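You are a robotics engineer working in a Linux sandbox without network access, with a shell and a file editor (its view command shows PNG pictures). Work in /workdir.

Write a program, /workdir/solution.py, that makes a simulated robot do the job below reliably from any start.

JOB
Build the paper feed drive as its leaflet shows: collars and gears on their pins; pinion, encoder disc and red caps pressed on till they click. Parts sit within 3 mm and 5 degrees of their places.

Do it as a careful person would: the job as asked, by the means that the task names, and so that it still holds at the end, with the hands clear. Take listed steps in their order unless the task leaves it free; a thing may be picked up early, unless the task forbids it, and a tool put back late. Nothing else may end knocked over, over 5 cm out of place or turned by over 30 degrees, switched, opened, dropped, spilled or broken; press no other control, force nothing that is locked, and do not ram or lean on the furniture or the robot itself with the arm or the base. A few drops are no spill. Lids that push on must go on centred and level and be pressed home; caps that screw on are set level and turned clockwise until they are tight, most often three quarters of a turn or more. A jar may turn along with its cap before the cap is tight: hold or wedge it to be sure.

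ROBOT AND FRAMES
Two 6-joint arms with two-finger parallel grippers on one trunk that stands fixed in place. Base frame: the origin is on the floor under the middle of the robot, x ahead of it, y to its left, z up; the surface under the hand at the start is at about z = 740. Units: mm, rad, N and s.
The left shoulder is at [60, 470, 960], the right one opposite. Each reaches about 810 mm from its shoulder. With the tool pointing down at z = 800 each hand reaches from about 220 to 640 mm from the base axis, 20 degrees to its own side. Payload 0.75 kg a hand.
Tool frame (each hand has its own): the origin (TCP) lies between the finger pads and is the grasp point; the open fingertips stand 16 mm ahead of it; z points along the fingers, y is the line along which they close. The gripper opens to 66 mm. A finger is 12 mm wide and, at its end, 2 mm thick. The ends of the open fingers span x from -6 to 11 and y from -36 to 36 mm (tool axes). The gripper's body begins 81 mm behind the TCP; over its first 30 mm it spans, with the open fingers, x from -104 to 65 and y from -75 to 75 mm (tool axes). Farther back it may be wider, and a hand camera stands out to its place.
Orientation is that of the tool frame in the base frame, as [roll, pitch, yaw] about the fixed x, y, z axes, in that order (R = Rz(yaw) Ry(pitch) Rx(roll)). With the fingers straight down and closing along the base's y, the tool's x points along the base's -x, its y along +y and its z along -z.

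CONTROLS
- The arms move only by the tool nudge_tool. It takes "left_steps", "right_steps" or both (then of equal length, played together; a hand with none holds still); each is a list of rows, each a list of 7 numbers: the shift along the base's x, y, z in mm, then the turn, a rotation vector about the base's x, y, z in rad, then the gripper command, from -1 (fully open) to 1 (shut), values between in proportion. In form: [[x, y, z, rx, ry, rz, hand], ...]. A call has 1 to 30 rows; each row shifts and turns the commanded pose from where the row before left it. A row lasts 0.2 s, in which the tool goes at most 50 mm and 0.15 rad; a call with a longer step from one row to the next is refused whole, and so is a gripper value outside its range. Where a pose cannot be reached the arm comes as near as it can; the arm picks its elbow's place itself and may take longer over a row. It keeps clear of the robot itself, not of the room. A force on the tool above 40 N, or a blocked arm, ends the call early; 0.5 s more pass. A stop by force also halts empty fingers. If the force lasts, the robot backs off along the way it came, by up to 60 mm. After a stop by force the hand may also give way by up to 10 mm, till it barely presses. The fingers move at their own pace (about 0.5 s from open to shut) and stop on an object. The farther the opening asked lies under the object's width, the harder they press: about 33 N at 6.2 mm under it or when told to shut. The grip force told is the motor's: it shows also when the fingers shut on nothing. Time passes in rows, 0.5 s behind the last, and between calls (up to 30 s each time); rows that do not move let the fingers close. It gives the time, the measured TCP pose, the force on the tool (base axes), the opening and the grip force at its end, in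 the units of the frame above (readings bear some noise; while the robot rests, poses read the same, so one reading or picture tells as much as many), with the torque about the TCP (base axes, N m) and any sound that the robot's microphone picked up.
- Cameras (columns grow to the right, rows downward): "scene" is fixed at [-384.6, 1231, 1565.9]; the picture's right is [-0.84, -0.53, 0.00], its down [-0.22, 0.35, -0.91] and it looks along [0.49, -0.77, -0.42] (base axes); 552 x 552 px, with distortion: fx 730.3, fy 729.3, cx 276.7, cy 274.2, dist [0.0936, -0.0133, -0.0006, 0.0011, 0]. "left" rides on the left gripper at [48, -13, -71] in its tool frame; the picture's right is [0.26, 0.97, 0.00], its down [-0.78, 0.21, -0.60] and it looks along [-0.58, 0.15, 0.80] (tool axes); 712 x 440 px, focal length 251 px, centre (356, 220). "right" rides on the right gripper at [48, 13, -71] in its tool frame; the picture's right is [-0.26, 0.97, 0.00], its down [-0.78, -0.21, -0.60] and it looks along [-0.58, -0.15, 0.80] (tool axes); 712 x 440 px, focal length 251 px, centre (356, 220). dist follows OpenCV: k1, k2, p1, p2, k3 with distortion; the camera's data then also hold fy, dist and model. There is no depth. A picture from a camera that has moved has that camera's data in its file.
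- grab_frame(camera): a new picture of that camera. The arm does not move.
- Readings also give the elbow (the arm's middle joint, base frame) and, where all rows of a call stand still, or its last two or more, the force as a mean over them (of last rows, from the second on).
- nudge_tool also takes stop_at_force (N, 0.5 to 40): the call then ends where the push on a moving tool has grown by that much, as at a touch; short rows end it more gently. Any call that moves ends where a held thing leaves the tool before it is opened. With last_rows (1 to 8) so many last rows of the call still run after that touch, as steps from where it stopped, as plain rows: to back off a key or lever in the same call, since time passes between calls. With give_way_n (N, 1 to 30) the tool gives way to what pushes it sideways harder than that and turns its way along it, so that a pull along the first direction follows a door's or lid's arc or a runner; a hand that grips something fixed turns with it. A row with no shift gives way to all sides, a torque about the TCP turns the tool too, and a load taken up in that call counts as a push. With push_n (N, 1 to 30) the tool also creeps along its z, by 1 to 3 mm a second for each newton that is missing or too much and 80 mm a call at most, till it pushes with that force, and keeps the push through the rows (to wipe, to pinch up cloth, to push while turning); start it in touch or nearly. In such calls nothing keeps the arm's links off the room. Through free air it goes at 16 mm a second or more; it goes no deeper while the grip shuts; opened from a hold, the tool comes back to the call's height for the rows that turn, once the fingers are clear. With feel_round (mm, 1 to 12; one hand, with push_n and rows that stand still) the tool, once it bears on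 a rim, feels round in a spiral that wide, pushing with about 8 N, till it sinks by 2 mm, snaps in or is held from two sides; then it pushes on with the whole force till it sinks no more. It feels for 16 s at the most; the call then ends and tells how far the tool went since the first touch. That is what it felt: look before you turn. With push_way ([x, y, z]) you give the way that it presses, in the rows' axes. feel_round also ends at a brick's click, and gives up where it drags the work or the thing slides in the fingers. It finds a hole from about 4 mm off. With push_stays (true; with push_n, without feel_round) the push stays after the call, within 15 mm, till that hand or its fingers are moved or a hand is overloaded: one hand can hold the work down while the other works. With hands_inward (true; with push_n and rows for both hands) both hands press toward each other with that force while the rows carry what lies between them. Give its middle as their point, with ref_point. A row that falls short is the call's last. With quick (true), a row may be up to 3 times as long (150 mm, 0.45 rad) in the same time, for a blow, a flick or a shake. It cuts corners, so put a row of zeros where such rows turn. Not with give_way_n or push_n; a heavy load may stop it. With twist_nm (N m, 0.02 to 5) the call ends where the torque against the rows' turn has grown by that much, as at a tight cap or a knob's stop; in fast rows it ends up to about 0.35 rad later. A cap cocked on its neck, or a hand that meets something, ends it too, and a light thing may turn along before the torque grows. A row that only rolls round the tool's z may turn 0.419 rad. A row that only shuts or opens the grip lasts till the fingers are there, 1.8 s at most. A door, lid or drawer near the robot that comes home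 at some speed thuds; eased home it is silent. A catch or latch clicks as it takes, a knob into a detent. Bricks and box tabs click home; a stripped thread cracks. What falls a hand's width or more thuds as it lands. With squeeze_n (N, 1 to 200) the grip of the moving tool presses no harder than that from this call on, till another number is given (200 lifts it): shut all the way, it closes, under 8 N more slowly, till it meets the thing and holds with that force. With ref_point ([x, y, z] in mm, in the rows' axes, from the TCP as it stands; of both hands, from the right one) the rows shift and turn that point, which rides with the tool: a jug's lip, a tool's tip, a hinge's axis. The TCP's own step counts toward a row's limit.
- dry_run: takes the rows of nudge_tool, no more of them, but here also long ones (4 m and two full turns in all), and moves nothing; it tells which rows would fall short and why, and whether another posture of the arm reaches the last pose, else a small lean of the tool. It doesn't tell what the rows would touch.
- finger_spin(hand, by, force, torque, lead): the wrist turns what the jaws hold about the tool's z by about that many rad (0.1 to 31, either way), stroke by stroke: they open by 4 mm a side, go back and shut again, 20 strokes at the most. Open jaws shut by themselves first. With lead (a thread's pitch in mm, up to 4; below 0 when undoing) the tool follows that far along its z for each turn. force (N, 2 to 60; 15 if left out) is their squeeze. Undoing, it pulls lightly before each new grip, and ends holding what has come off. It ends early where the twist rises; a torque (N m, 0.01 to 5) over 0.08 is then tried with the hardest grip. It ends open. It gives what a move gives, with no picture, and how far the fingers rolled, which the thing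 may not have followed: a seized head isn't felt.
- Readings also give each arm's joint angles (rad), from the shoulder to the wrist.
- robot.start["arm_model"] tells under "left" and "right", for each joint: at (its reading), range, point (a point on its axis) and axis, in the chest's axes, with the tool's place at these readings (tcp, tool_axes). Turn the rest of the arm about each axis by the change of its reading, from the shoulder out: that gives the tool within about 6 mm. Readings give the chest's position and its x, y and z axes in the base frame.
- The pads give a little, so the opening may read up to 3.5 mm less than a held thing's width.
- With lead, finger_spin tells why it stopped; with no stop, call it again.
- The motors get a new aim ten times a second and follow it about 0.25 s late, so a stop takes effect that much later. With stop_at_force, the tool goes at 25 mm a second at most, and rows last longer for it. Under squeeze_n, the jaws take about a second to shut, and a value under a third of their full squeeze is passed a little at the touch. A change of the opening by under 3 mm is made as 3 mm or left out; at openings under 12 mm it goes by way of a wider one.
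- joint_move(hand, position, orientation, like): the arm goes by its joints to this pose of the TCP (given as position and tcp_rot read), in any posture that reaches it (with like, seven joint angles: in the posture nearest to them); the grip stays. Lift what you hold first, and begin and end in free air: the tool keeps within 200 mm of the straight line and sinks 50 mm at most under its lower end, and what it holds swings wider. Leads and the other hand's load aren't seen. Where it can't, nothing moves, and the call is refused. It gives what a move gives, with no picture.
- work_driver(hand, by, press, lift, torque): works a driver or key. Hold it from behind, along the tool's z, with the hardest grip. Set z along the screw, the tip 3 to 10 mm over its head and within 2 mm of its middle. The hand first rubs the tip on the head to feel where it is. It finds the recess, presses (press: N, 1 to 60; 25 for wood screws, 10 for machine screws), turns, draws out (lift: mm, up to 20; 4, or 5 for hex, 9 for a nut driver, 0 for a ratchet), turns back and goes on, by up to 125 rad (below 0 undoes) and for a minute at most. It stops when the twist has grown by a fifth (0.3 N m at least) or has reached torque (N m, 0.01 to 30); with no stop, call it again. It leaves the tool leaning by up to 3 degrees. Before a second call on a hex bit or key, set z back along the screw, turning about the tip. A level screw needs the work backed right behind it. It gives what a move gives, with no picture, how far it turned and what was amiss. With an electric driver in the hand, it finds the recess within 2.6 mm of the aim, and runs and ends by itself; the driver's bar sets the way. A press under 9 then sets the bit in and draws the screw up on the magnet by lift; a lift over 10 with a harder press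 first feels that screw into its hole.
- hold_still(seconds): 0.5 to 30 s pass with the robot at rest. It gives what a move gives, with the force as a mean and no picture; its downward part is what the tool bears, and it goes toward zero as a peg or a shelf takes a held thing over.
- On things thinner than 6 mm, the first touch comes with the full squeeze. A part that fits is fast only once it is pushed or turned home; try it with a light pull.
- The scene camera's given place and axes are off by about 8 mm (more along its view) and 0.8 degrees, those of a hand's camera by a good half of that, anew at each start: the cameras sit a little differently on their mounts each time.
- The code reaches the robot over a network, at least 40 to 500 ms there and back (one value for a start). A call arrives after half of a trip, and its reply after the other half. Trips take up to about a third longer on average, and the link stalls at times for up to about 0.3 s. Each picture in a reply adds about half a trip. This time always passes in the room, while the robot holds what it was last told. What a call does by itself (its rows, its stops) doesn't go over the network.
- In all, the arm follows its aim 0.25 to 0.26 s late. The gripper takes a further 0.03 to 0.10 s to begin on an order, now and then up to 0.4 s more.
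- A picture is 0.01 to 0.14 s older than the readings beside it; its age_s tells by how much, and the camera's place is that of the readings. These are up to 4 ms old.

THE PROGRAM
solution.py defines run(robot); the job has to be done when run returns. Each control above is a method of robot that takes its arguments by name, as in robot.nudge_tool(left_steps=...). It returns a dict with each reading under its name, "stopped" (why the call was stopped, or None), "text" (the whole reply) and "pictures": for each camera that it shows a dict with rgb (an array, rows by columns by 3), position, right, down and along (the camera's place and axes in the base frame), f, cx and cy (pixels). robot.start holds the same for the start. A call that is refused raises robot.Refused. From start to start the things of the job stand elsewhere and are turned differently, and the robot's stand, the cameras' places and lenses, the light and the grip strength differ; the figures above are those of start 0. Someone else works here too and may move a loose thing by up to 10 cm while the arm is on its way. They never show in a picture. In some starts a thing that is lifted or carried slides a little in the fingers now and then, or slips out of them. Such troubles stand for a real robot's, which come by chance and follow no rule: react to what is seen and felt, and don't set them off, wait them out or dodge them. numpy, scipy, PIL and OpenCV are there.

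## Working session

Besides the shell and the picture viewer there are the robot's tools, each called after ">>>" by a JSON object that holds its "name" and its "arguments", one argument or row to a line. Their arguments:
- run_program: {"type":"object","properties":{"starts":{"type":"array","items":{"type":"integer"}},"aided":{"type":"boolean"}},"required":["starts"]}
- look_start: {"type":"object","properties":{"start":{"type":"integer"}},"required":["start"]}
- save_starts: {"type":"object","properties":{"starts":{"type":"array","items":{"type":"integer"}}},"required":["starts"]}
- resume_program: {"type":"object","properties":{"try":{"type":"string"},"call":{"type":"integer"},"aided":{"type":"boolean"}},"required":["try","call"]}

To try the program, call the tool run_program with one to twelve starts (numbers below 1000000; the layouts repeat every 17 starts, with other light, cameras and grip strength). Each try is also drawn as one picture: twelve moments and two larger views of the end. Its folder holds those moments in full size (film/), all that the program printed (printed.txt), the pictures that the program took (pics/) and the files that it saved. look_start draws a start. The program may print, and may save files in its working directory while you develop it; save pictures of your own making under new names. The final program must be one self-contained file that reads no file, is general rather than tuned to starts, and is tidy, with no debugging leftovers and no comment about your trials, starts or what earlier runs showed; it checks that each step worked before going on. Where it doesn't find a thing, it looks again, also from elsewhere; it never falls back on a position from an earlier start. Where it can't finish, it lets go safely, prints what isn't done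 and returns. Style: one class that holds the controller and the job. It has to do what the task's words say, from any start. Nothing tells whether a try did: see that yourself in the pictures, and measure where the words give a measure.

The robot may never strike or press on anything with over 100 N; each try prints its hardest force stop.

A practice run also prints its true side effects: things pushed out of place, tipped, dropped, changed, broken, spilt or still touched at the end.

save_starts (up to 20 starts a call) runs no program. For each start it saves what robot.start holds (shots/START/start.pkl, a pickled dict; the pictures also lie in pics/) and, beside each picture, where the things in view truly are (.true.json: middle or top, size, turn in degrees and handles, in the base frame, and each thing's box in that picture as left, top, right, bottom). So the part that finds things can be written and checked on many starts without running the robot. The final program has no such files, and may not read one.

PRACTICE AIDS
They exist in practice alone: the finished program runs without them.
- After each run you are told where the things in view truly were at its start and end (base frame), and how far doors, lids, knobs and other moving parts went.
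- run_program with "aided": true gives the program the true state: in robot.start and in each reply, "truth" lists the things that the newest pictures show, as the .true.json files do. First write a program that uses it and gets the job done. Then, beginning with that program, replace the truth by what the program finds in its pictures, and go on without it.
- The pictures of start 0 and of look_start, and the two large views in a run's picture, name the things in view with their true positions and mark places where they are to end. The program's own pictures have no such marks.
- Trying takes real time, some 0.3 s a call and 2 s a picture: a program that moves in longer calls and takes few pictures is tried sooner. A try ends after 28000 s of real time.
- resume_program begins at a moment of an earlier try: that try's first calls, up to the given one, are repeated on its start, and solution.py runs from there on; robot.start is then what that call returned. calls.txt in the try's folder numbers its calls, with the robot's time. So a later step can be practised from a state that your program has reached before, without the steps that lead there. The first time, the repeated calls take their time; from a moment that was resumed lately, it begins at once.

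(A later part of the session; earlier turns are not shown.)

View /workdir/tmp/scene_0.png

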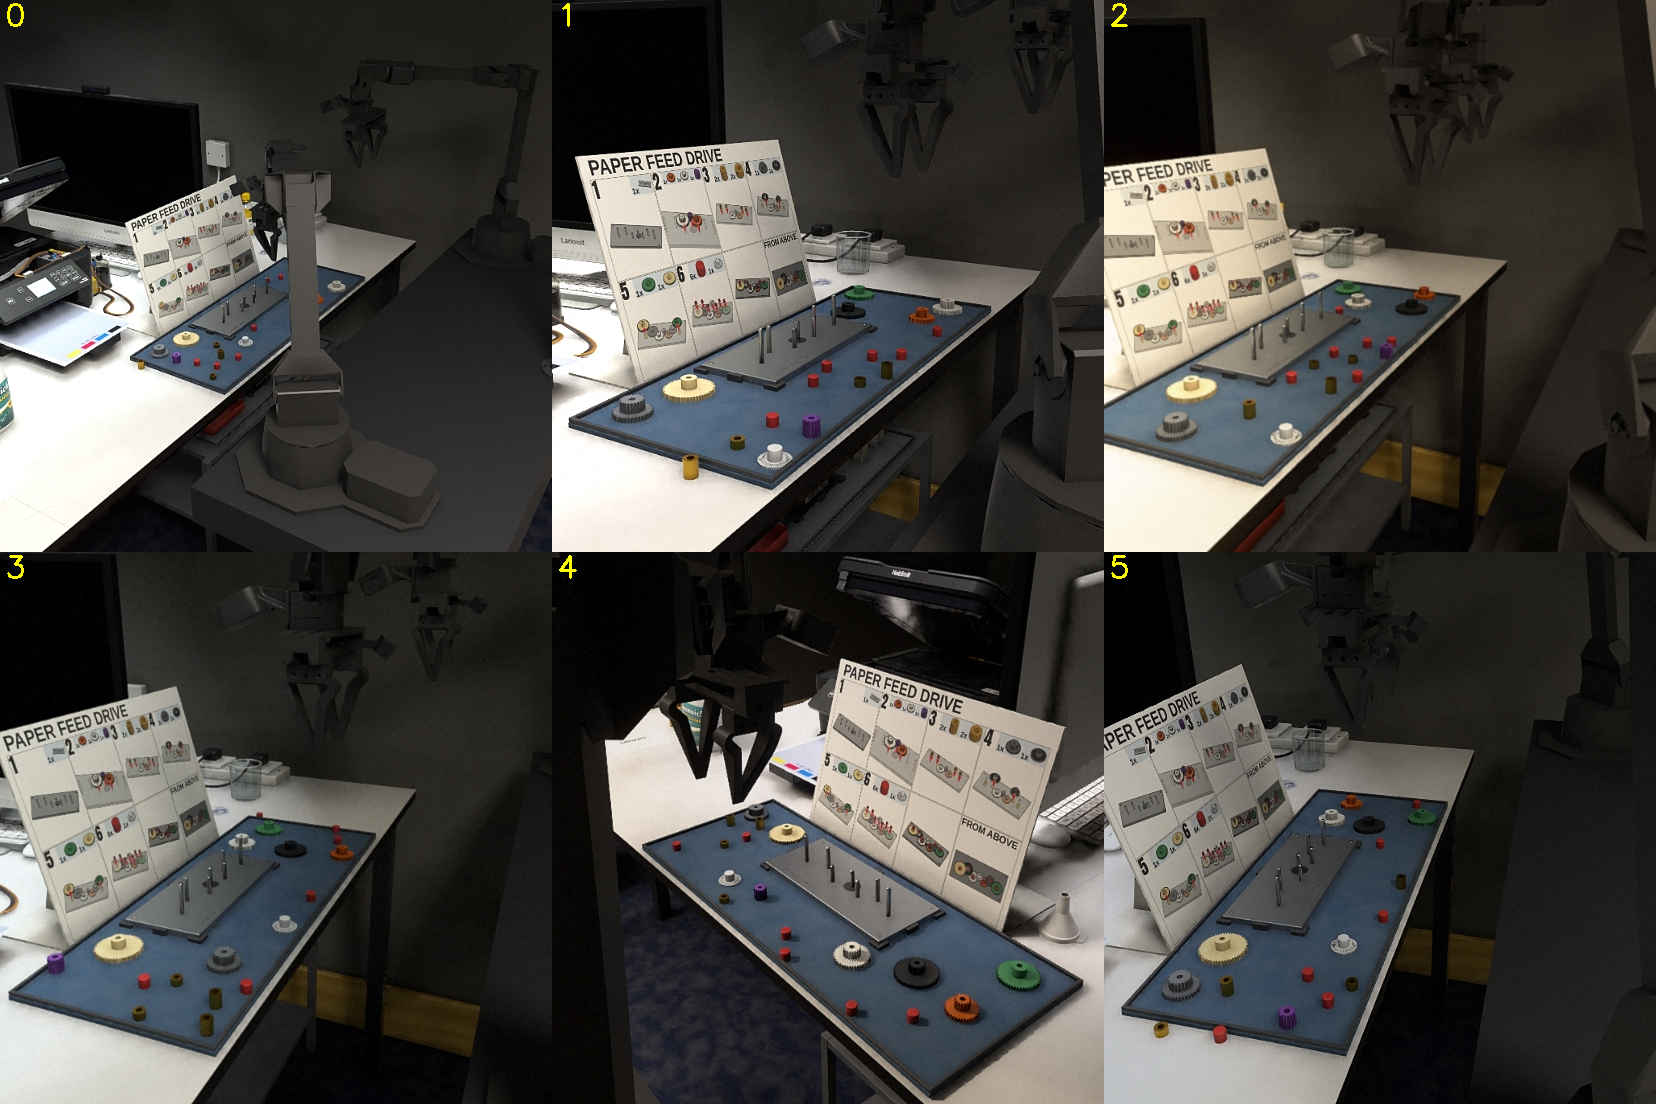

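View /workdir/tmp/scene_1.png

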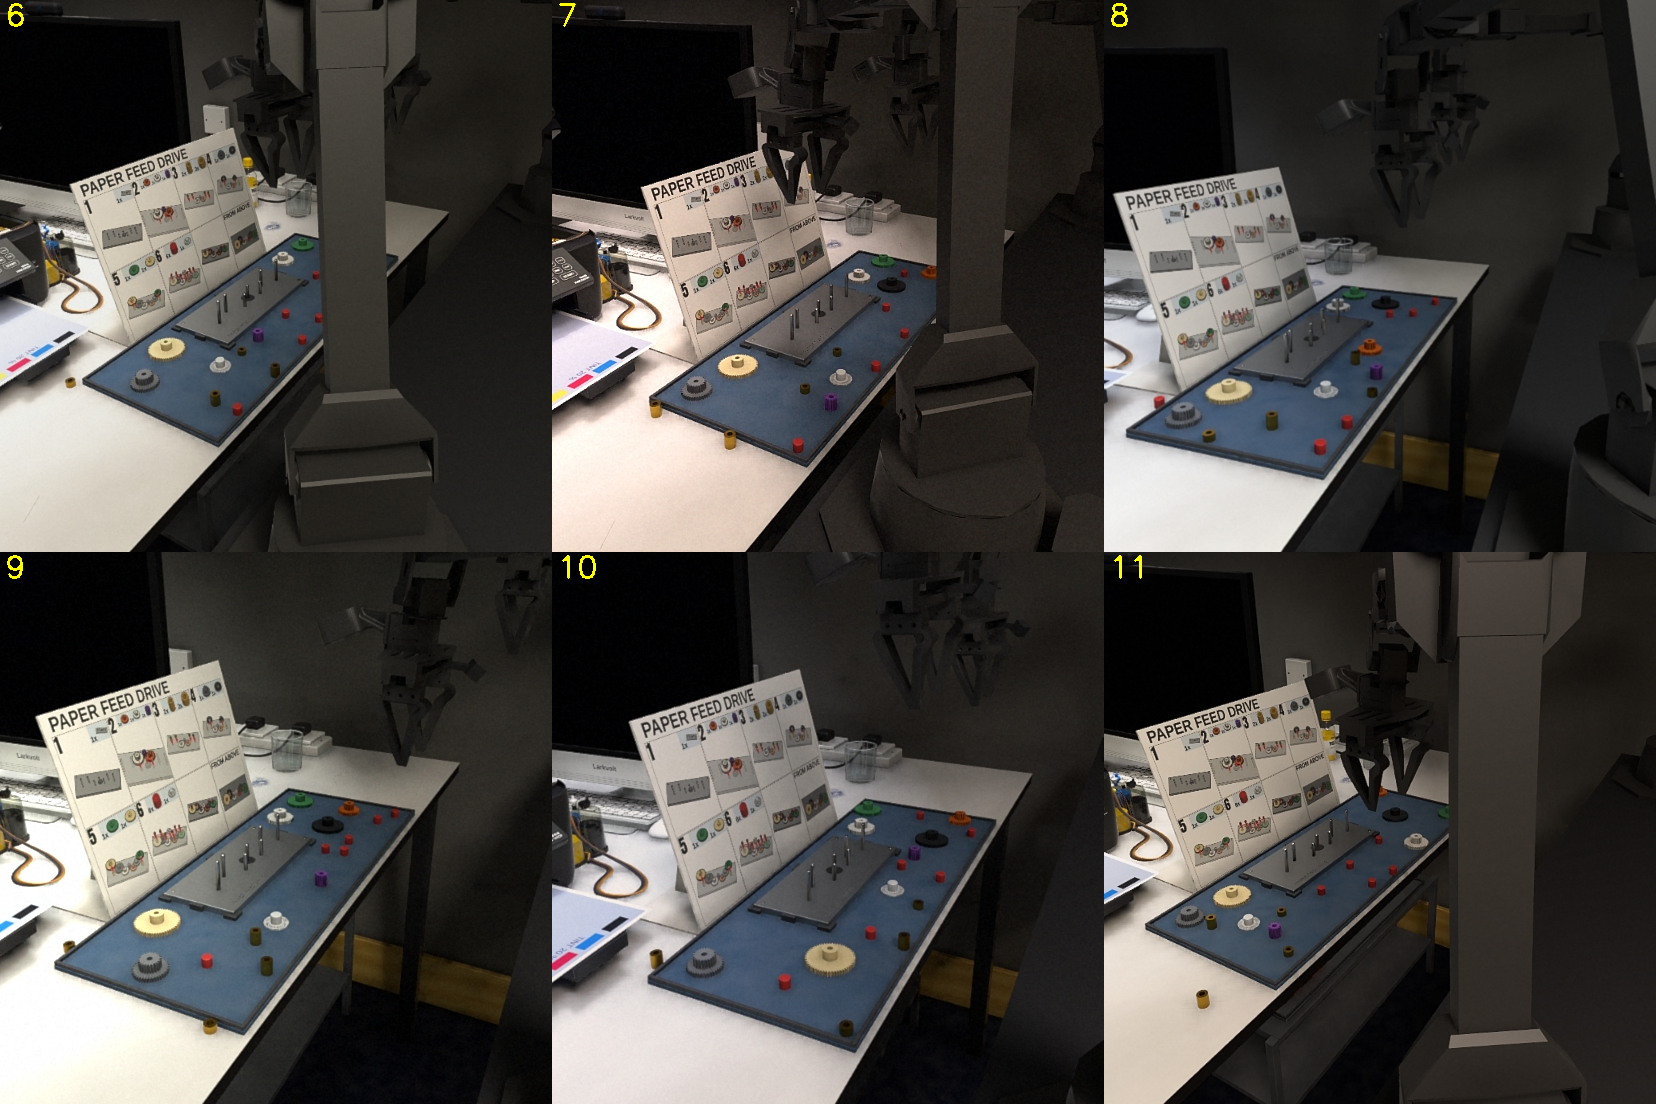

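View /workdir/tmp/scene_2.png

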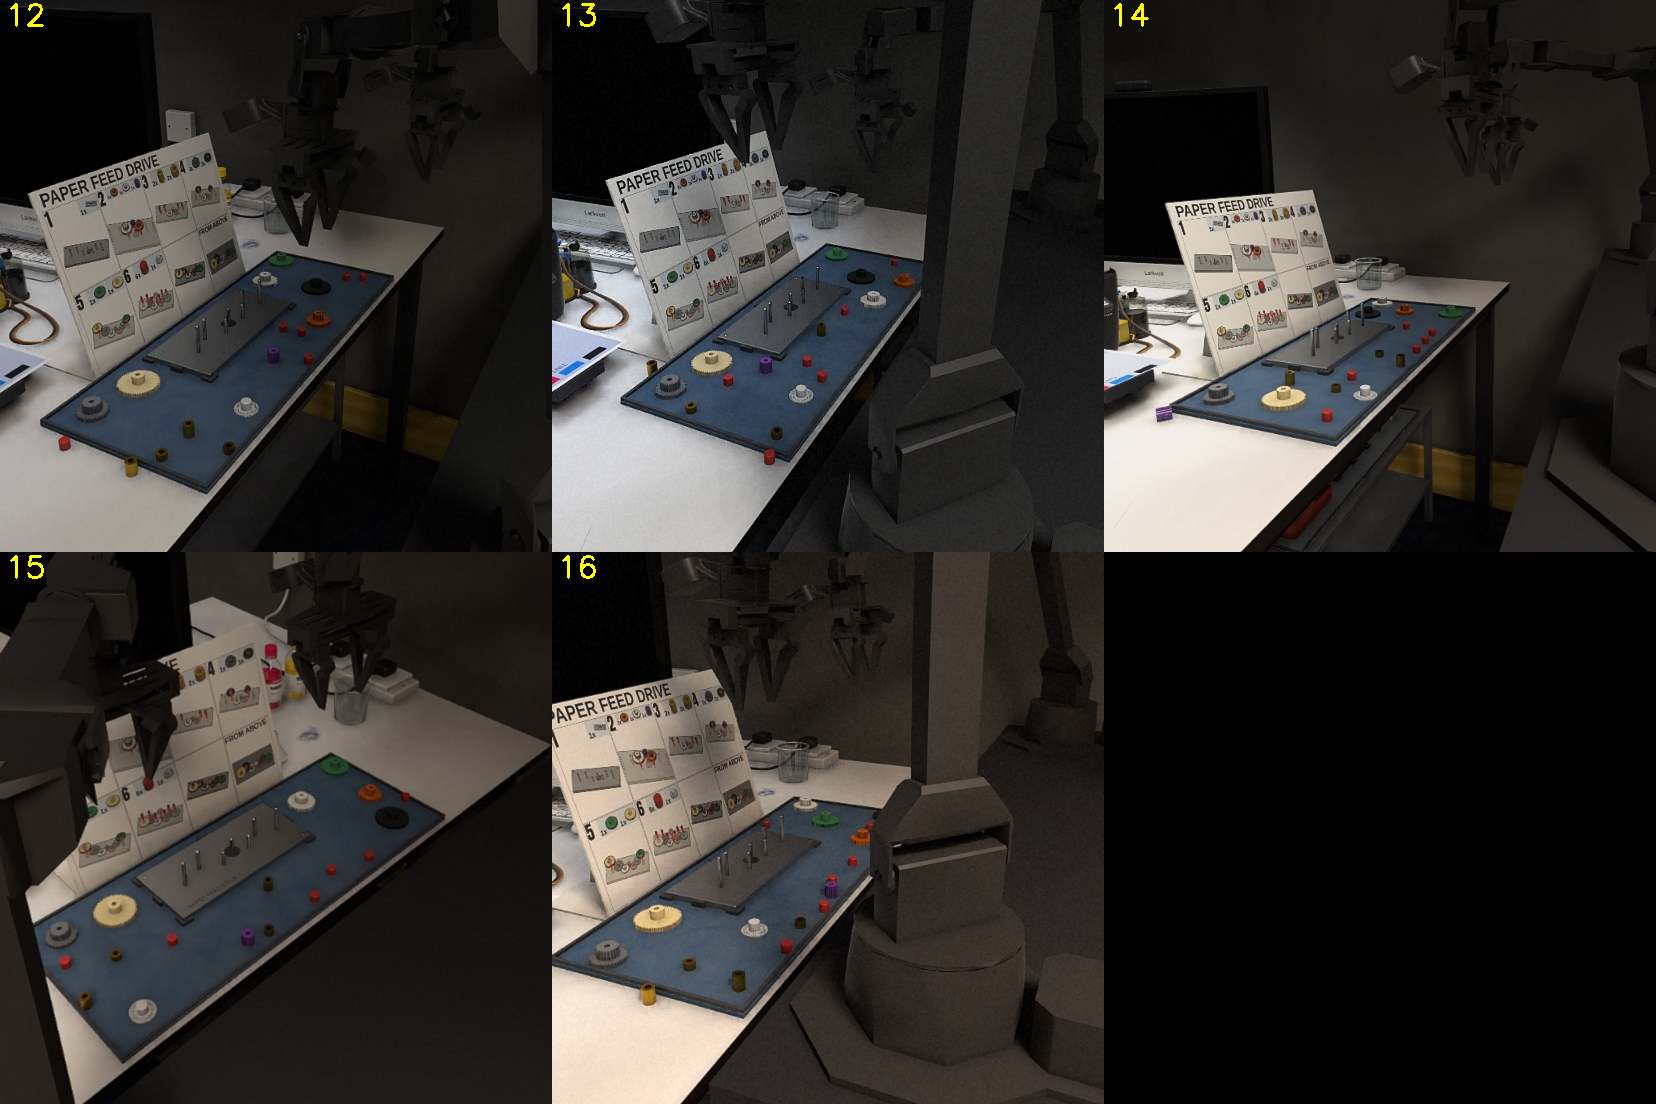

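```bash
cd /workdir
cat > solution.py <<'E'
import numpy as np, pickle, time, os
from scipy.spatial.transform import Rotation as Rot
def rpy(r): return Rot.from_euler('xyz', r).as_matrix()
def toolR(az, tilt):
    return Rot.from_euler('z',az).as_matrix() @ Rot.from_euler('y',-tilt).as_matrix() @ np.diag([-1.,1,-1])
class C:
    def __init__(s, robot):
        s.r=robot; s.last=robot.start; s.log=[]
        s.cmd={h:(np.array(s.last[h+'_position']), rpy(s.last[h+'_tcp_rot'])) for h in ('left','right')}
        s.g={'left':-1,'right':-1}
    def move(s,h,p,R,g=None,**k):
        p0,R0=s.cmd[h]; d=np.array(p)-p0; w=Rot.from_matrix(R@R0.T).as_rotvec()
        n=int(max(1,np.ceil(np.linalg.norm(d)/30),np.ceil(np.linalg.norm(w)/0.12)))
        if g is not None: s.g[h]=g
        rows=[[*(d/n),*(w/n),s.g[h]]]*n
        t=time.time()
        s.last=s.r.nudge_tool(**{h+'_steps':[[float(x) for x in r] for r in rows]},**k)
        s.cmd[h]=(np.array(p,float),R)
        e=Rot.from_matrix(rpy(s.last[h+'_tcp_rot'])@R.T).as_rotvec()
        print(h,'cmd',np.round(p,1),'err',np.round(np.array(s.last[h+'_position'])-p,1),np.round(np.degrees(e),2),'F',s.last[h+'_force'],s.last['stopped'],list(s.last['pictures']),'t',s.last['time'],round(time.time()-t,1))
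    def pic(s,c):
        r=s.r.grab_frame(camera=c); s.log.append((c,dict(s.last),r)); return r
def run(robot):
    c=C(robot)
    print(os.getcwd()); print(robot.start.get('truth'))
    print([m for m in dir(robot) if not m.startswith('_')])
    c.move('left',[400,60,900],toolR(0,0.0)); print(c.last['text']); r=c.pic('left'); print(r.keys(), r['text'])
    for p,az,t in (([470,40,880],-0.3,0.4),([540,80,900],-0.3,0.55),([550,80,850],-0.3,0.55),([540,10,850],-0.5,0.6),([540,10,900],-0.5,0.6),([500,20,830],-0.7,0.4)):
        c.move('left',p,toolR(az,t)); c.pic('left'); c.pic('scene')
    c.move('left',[380,200,950],toolR(-0.5,0.))
    for p,az,t in (([400,-150,920],0,0),([470,-80,880],0.3,0.4),([550,-120,900],0.3,0.55),([560,-120,850],0.3,0.55),([550,-60,850],0.4,0.55),([550,-60,900],0.4,0.55),([510,-60,830],0.7,0.4)):
        c.move('right',p,toolR(az,t)); c.pic('right')
    c.move('right',[380,-200,950],toolR(0.5,0.))
    print(c.last.get('truth'))
    pickle.dump(c.log,open('log.pkl','wb'))
E
```

```text
(no output)
```

>>> {"name": "run_program", "arguments": {
  "starts": [0],
  "aided": true
}}

```text
start 0: the program ran to its end; ended at 32 s after 36 calls; force stops 0; side effects: none; picture: runs/003_start0/film.png
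truly, at the start (base frame, mm): white gear middle [391.0, -246.0, 755.0], turned 90.0 degrees; black gear middle [466.0, -196.0, 755.0], turned 8.0 degrees; short collar middle [476.0, 147.0, 750.0], turned 32.0 degrees; cream gear middle [550.0, 160.0, 755.0], turned -90.0 degrees; tall collar middle [565.0, 290.0, 749.0], turned -122.0 degrees; orange gear middle [401.0, -157.0, 755.0], turned -95.0 degrees; grey gear middle [562.0, 235.0, 755.0], turned -90.0 degrees; short collar middle [407.0, 251.0, 750.0], turned -25.0 degrees; green gear middle [534.0, -292.0, 755.0], turned -18.0 degrees; tall collar middle [441.0, 178.0, 755.0], turned -19.0 degrees; motor pinion middle [511.0, 240.0, 755.0], turned 9.0 degrees; encoder disc middle [432.0, 100.0, 753.0], turned -83.0 degrees; retaining cap middle [542.0, -221.0, 752.0], turned 164.0 degrees; retaining cap middle [423.0, 216.0, 752.0], turned -16.0 degrees; retaining cap middle [467.0, 227.0, 752.0], turned -155.0 degrees; retaining cap middle [406.0, 164.0, 752.0], turned 38.0 degrees
truly, at the end (base frame, mm): white gear middle [391.0, -246.0, 755.0], turned 90.0 degrees; black gear middle [466.0, -196.0, 755.0], turned 8.0 degrees; short collar middle [476.0, 147.0, 750.0], turned 32.0 degrees; cream gear middle [550.0, 160.0, 755.0], turned -90.0 degrees; tall collar middle [565.0, 290.0, 749.0], turned -122.0 degrees; orange gear middle [401.0, -157.0, 755.0], turned -95.0 degrees; grey gear middle [562.0, 235.0, 755.0], turned -90.0 degrees; short collar middle [407.0, 251.0, 750.0], turned -25.0 degrees; green gear middle [534.0, -292.0, 755.0], turned -18.0 degrees; tall collar middle [441.0, 178.0, 755.0], turned -19.0 degrees; motor pinion middle [511.0, 240.0, 755.0], turned 9.0 degrees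; encoder disc middle [432.0, 100.0, 753.0], turned -83.0 degrees; retaining cap middle [542.0, -221.0, 752.0], turned 164.0 degrees; retaining cap middle [423.0, 216.0, 752.0], turned -16.0 degrees; retaining cap middle [467.0, 227.0, 752.0], turned -155.0 degrees; retaining cap middle [406.0, 164.0, 752.0], turned 38.0 degrees
2.0, -7.2] None [] t 27.2 0.9
right cmd [510 -60 830] err [-1.9  0.5  0.1] [ 0.26 -0.01  0.17] F [2.1, 3.4, 3.3] None [] t 28.9 1.0
right cmd [ 380 -200  950] err [ 0.7  3.1 -7.4] [-0.17  0.5   0.43] F [11.0, 9.7, -0.7] None [] t 31.6 1.8
[{'name': 'white gear', 'centre': [391.0, -246.0, 755.0], 'size': [43.0, 43.0, 18.0], 'yaw': 90.0, 'tilt': 0, 'foot_top_z': [746.0, 764.0]}, {'name': 'black gear', 'centre': [466.0, -196.0, 755.0], 'size': [51.0, 51.0, 18.0], 'yaw': 8.0, 'tilt': 0, 'foot_top_z': [746.0, 764.0]}, {'name': 'short collar', 'centre': [476.0, 147.0, 750.0], 'size': [14.0, 13.0, 9.0], 'yaw': 32.0, 'tilt': 0, 'foot_top_z': [746.0, 755.0]}, {'name': 'cream gear', 'centre': [550.0, 160.0, 755.0], 'size': [55.0, 55.0, 18.0], 'yaw': -90.0, 'tilt': 0, 'foot_top_z': [746.0, 764.0]}, {'name': 'tall collar', 'centre': [565.0, 290.0, 749.0], 'size': [14.0, 13.0, 18.0], 'yaw': -122.0, 'tilt': 0, 'foot_top_z': [740.0, 758.0]}, {'name': 'orange gear', 'centre': [401.0, -157.0, 755.0], 'size': [35.0, 35.0, 18.0], 'yaw': -95.0, 'tilt': 0, 'foot_top_z': [746.0, 764.0]}, {'name': 'grey gear', 'centre': [562.0, 235.0, 755.0], 'size': [39.0, 39.0, 18.0], 'yaw': -90.0, 'tilt': 0, 'foot_top_z': [746.0, 764.0]}, {'name': 'short collar', 'centre': [407.0, 251.0, 750.0], 'size': [14.0, 13.0, 9.0], 'yaw': -25.0, 'tilt': 0, 'foot_top_z': [746.0, 755.0]}, {'name': 'green gear', 'centre': [534.0, -292.0, 755.0], 'size': [47.0, 47.0, 18.0], 'yaw': -18.0, 'tilt':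 0, 'foot_top_z': [746.0, 764.0]}, {'name': 'tall collar', 'centre': [441.0, 178.0, 755.0], 'size': [14.0, 13.0, 18.0], 'yaw': -19.0, 'tilt': 0, 'foot_top_z': [746.0, 764.0]}, {'name': 'motor pinion', 'centre': [511.0, 240.0, 755.0], 'size': [15.0, 15.0, 18.0], 'yaw': 9.0, 'tilt': 0, 'foot_top_z': [746.0, 764.0]}, {'name': 'encoder disc', 'centre': [432.0, 100.0, 753.0], 'size': [32.0, 30.0, 14.0], 'yaw': -83.0, 'tilt': 0, 'foot_top_z': [746.0, 760.0]}, {'name': 'retaining cap', 'centre': [423.0, 216.0, 752.0], 'size': [13.0, 13.0, 12.0], 'yaw': -16.0, 'tilt': 0, 'foot_top_z': [746.0, 758.0]}, {'name': 'retaining cap', 'centre': [467.0, 227.0, 752.0], 'size': [13.0, 13.0, 12.0], 'yaw': -155.0, 'tilt': 0, 'foot_top_z': [746.0, 758.0]}, {'name': 'retaining cap', 'centre': [406.0, 164.0, 752.0], 'size': [13.0, 13.0, 12.0], 'yaw': 38.0, 'tilt': 0, 'foot_top_z': [746.0, 758.0]}, {'name': 'retaining cap', 'centre': [561.0, -185.0, 752.0], 'size': [13.0, 13.0, 12.0], 'yaw': 128.0, 'tilt': 0, 'foot_top_z': [746.0, 758.0]}]
```

```bash
cd /workdir; ls -R runs/003_start0 | head -70; cut -c1-260 runs/003_start0/printed.txt; cat runs/003_start0/calls.txt | cut -c1-150 | head
```

```text
runs/003_start0:
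calls.txt
film
film.png
log.pkl
pics
printed.txt
solution.py

runs/003_start0/film:
00_0s.png
01_4s.png
02_6s.png
03_8s.png
04_10s.png
05_12s.png
06_12s.png
07_14s.png
08_19s.png
09_24s.png
10_29s.png
11_32s.png

runs/003_start0/pics:
000_left.json
000_left.png
000_right.json
000_right.png
000_scene.json
000_scene.png
002_left.json
002_left.png
004_left.json
004_left.png
005_scene.json
005_scene.png
007_left.json
007_left.png
008_scene.json
008_scene.png
010_left.json
010_left.png
011_scene.json
011_scene.png
013_left.json
013_left.png
014_scene.json
014_scene.png
016_left.json
016_left.png
017_scene.json
017_scene.png
019_left.json
019_left.png
020_scene.json
020_scene.png
023_right.json
023_right.png
026_right.json
026_right.png
028_right.json
028_right.png
031_right.json
031_right.png
033_right.json
033_right.png
035_right.json
035_right.png
037_right.json
037_right.png
/workdir/runs/003_start0
[{'name': 'white gear', 'centre': [391.0, -246.0, 755.0], 'size': [43.0, 43.0, 18.0], 'yaw': 90.0, 'tilt': 0, 'foot_top_z': [746.0, 764.0]}, {'name': 'black gear', 'centre': [466.0, -196.0, 755.0], 'size': [51.0, 51.0, 18.0], 'yaw': 8.0, 'tilt': 0, 'foot_top_z
['Refused', 'start']
left cmd [400  60 900] err [-2.2  3.6  0.4] [0.49 0.29 0.09] F [-9.6, 12.1, -0.5] None [] t 1.4 1.0
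time: 1.4
left_position: [397.8, 63.6, 900.4]
left_tcp_rot: [3.133, -0.005, -3.14]
left_force: [-9.6, 12.1, -0.5]
left_moment: [0.29, 0.08, 0.01]
left_grip_width: 66.1
left_grip_force: 0.0
left_joint angles: [0.878, 0.682, 0.0, 1.072, 0.0, 1.396, 0.88]
left_elbow: [211.0, 289.0, 1155.0]
right_position: [351.3, -294.7, 1081.2]
right_tcp_rot: [-3.135, -0.012, -3.138]
right_force: [3.7, 1.2, 3.4]
right_moment: [-0.07, 0.12, 0.0]
right_grip_width: 66.1
right_grip_force: 0.1
right_joint angles: [0.541, -0.052, 0.0, 1.564, 0.0, 1.648, 0.538]
right_elbow: [97.3, -447.9, 1263.0]
left joints allow a turn about the tool's z of: [3.84, -2.094]
chest position: [0.0, -0.1, 959.9]
chest axes: [[1.0, 0.0, 0.0], [0.0, 1.0, 0.0], [0.0, 0.0, 1.0]]
dict_keys(['stopped', 'text', 'taken', 'truth', 'pictures']) taken
left cmd [470  40 880] err [-3.3 -0.7  3.7] [-0.82  0.49 -0.02] F [0.9, -2.6, 4.4] None [] t 3.5 1.2
left cmd [540  80 900] err [ -5.6   2.8 -14.6] [ 0.47  1.77 -0.08] F [4.0, -5.3, -1.6] None [] t 5.5 0.9
left cmd [550  80 850] err [-3.6  0.5  2.6] [-0.47  0.57 -0.58] F [0.2, 0.0, 4.0] None [] t 7.3 0.9
left cmd [540  10 850] err [-4.   3.  -3.4] [ 0.02  0.78 -0.56] F [-12.4, 13.2, 1.6] None [] t 9.3 1.0
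left cmd [540  10 900] err [ -4.1   3.1 -24. ] [ 1.12  1.87 -0.5 ] F [0.8, -2.0, -7.0] None [] t 11.2 0.8
left cmd [500  20 830] err [ 0.6 -1.6  4.7] [-0.89  0.22 -0.44] F [1.5, -1.6, 3.6] None [] t 13.2 1.0
left cmd [380 200 950] err [ 0.1 -2.1 -4.6] [-0.18  0.69 -0.43] F [10.3, -8.7, -0.4] None [] t 16.4 1.7
right cmd [ 400 -150  920] err [-5.2 -4.2 -2. ] [-0.49  0.52  0.09] F [-9.3, -9.5, -0.4] None [] t 18.7 1.6
right cmd [470 -80 880] err [-4.7 -6.2 -3.4] [-0.45  0.82 -0.56] F [-8.4, -10.1, 1.5] None [] t 20.8 1.3
right cmd [ 550 -120  900] err [-4.1 -4.6 -5.3] [-0.26  0.58 -0.13] F [-7.5, -6.1, 1.8] None [] t 22.6 1.1
right cmd [ 560 -120  850] err [-4.7 -2.5 -5.5] [-0.4   0.53  0.07] F [-11.6, -9.2, 2.2] None [] t 24.1 0.8
right cmd [550 -60 850] err [-3.2 -3.  -4.9] [0.05 0.33 0.31] F [-12.9, -13.0, 0.9] None [] t 25.7 1.1
right cmd [550 -60 900] err [ -3.3  -4.4 -27.2] [-1.47  1.74  0.16] F [1.8, 2.0, -7.2] None [] t 27.2 0.9
right cmd [510 -60 830] err [-1.9  0.5  0.1] [ 0.26 -0.01  0.17] F [2.1, 3.4, 3.3] None [] t 28.9 1.0
right cmd [ 380 -200  950] err [ 0.7  3.1 -7.4] [-0.17  0.5   0.43] F [11.0, 9.7, -0.7] None [] t 31.6 1.8
[{'name': 'white gear', 'centre': [391.0, -246.0, 755.0], 'size': [43.0, 43.0, 18.0], 'yaw': 90.0, 'tilt': 0, 'foot_top_z': [746.0, 764.0]}, {'name': 'black gear', 'centre': [466.0, -196.0, 755.0], 'size': [51.0, 51.0, 18.0], 'yaw': 8.0, 'tilt': 0, 'foot_top_z
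1 1.4 s nudge_tool
2 1.7 s grab_frame
3 3.5 s nudge_tool
4 3.7 s grab_frame
5 4.1 s grab_frame
6 5.5 s nudge_tool
7 5.7 s grab_frame
8 6.1 s grab_frame
9 7.3 s nudge_tool
10 7.5 s grab_frame
```

```bash
cd /workdir; cat > tmp/m.py <<'E'
import sys,cv2,numpy as np
# usage: m.py out cols scale files...   (file may have :x0,y0,x1,y1 crop, :r to rotate)
out,cols,sc=sys.argv[1],int(sys.argv[2]),float(sys.argv[3])
ims=[]
for f in sys.argv[4:]:
    p=f.split(':'); im=cv2.imread(p[0])
    for o in p[1:]:
        if o=='r': im=im[::-1,::-1]
        elif o[0]=='g': im=(255*(im/255.)**float(o[1:])).astype(np.uint8)
        else:
            x0,y0,x1,y1=map(int,o.split(',')); im=im[y0:y1,x0:x1]
    im=cv2.resize(np.ascontiguousarray(im),None,fx=sc,fy=sc,interpolation=cv2.INTER_CUBIC if sc>=1 else cv2.INTER_AREA)
    cv2.putText(im,p[0].split('/')[-1][:-4],(3,14),0,0.5,(0,255,255),1)
    ims.append(im)
H=max(i.shape[0] for i in ims);W=max(i.shape[1] for i in ims)
ims=[cv2.copyMakeBorder(i,0,H-i.shape[0],0,W-i.shape[1],0) for i in ims]
while len(ims)%cols: ims.append(ims[0]*0)
cv2.imwrite(out,np.vstack([np.hstack(ims[i:i+cols]) for i in range(0,len(ims),cols)]))
E
P=runs/003_start0/pics; python3 tmp/m.py tmp/a.png 2 1 $P/002_left.png:r $P/004_left.png:r $P/007_left.png:r $P/010_left.png:r $P/013_left.png:r $P/016_left.png:r $P/019_left.png:r $P/023_right.png:r; python3 tmp/m.py tmp/b.png 2 1 $P/026_right.png:r $P/028_right.png:r $P/031_right.png:r $P/033_right.png:r $P/035_right.png:r $P/037_right.png:r
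```

```text
(no output)
```

View /workdir/tmp/a.png

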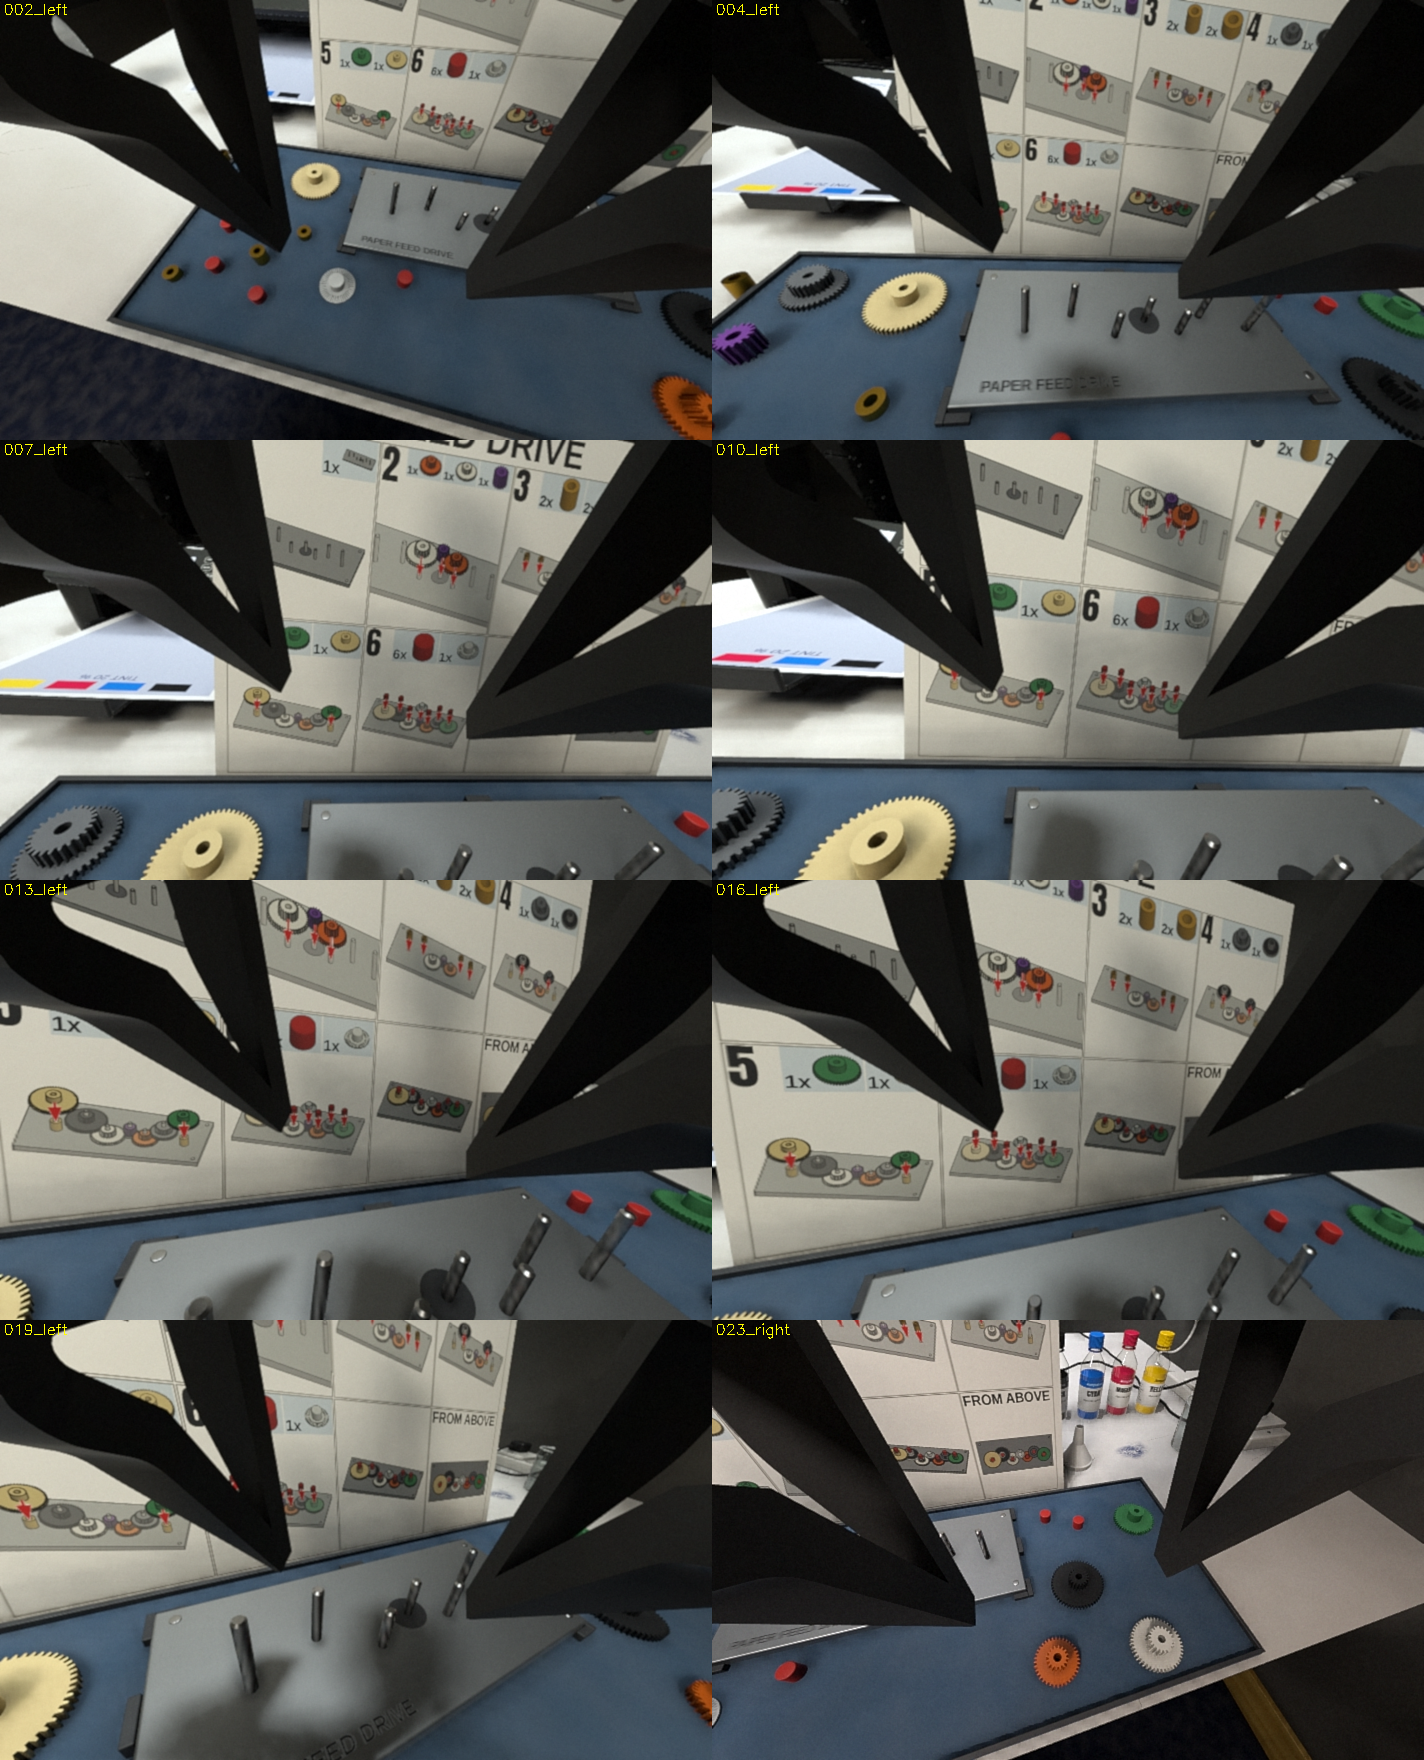

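View /workdir/tmp/b.png

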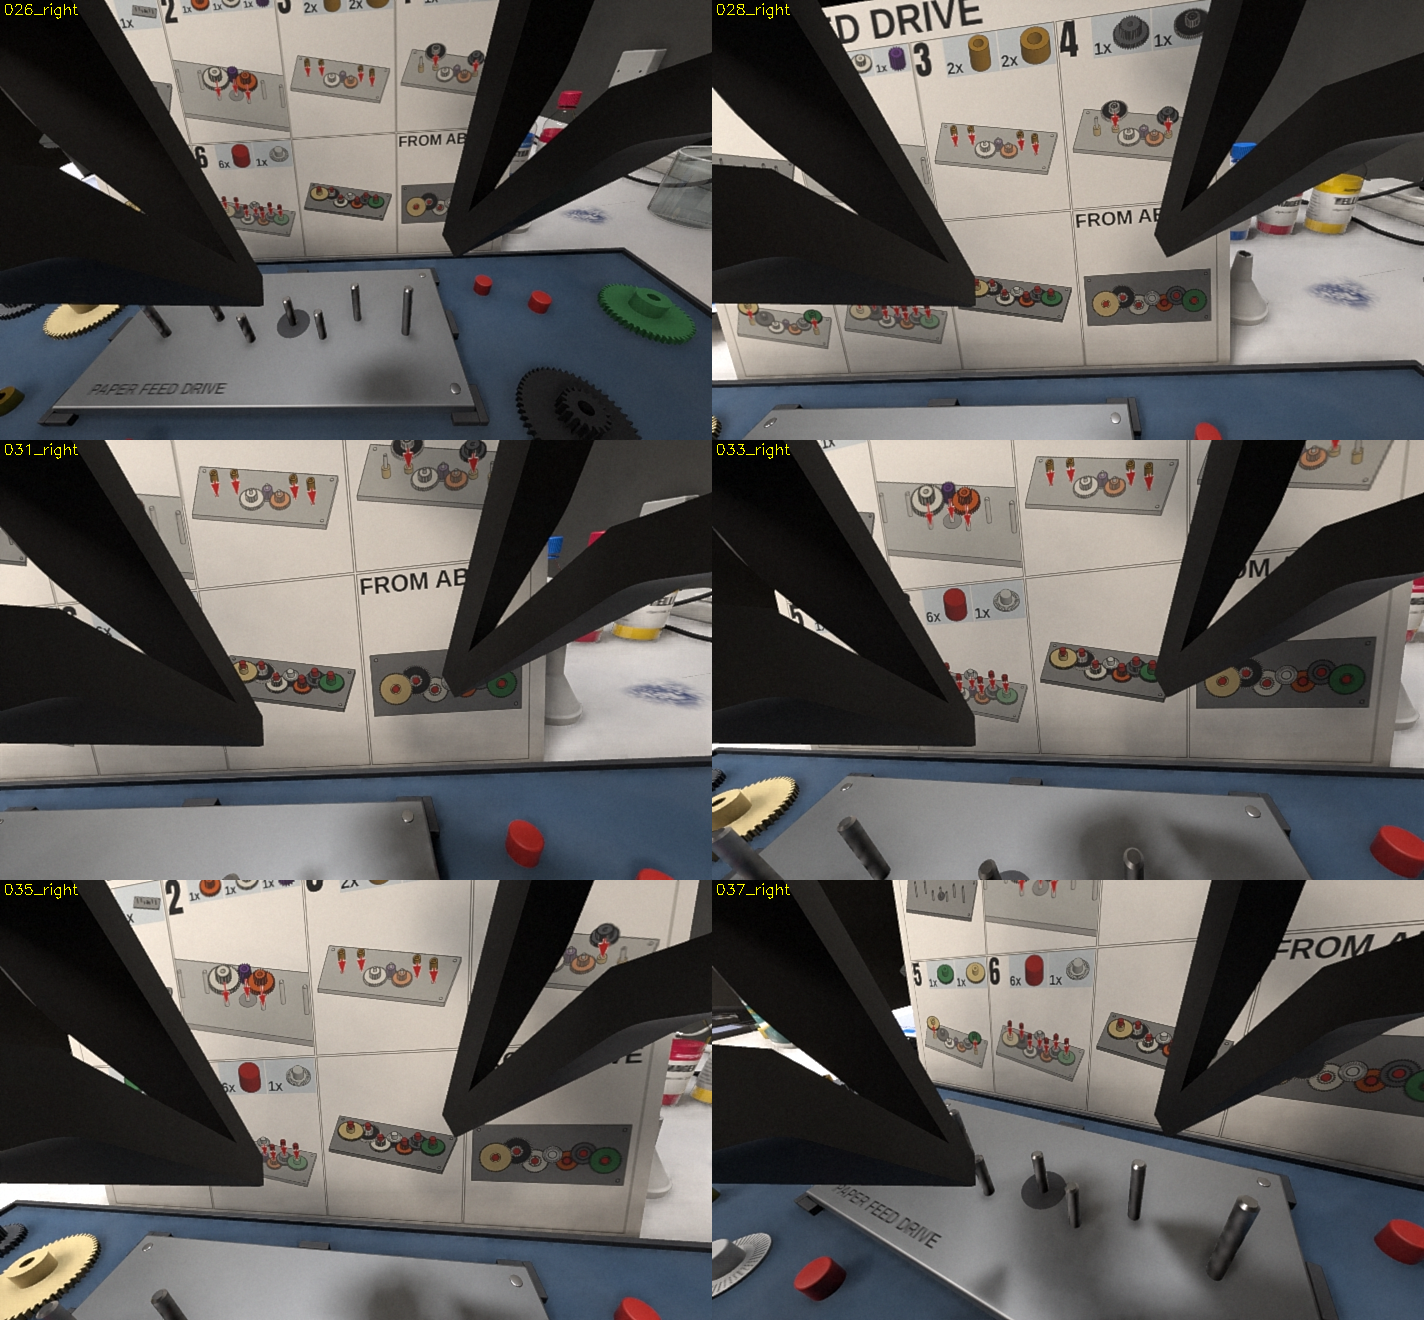

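```bash
cd /workdir; P=runs/003_start0/pics; python3 tmp/m.py tmp/a.png 2 4 $P/035_right.png:r:460,225,650,325 $P/035_right.png:r:300,215,490,315 $P/031_right.png:r:170,10,360,110  $P/028_right.png:r:340,80,530,180 $P/033_right.png:r:150,20,340,120 $P/019_left.png:r:0,140,190,240 $P/028_right.png:r:130,0,320,100 $P/028_right.png:r:320,0,510,100
```

```text
(no output)
```

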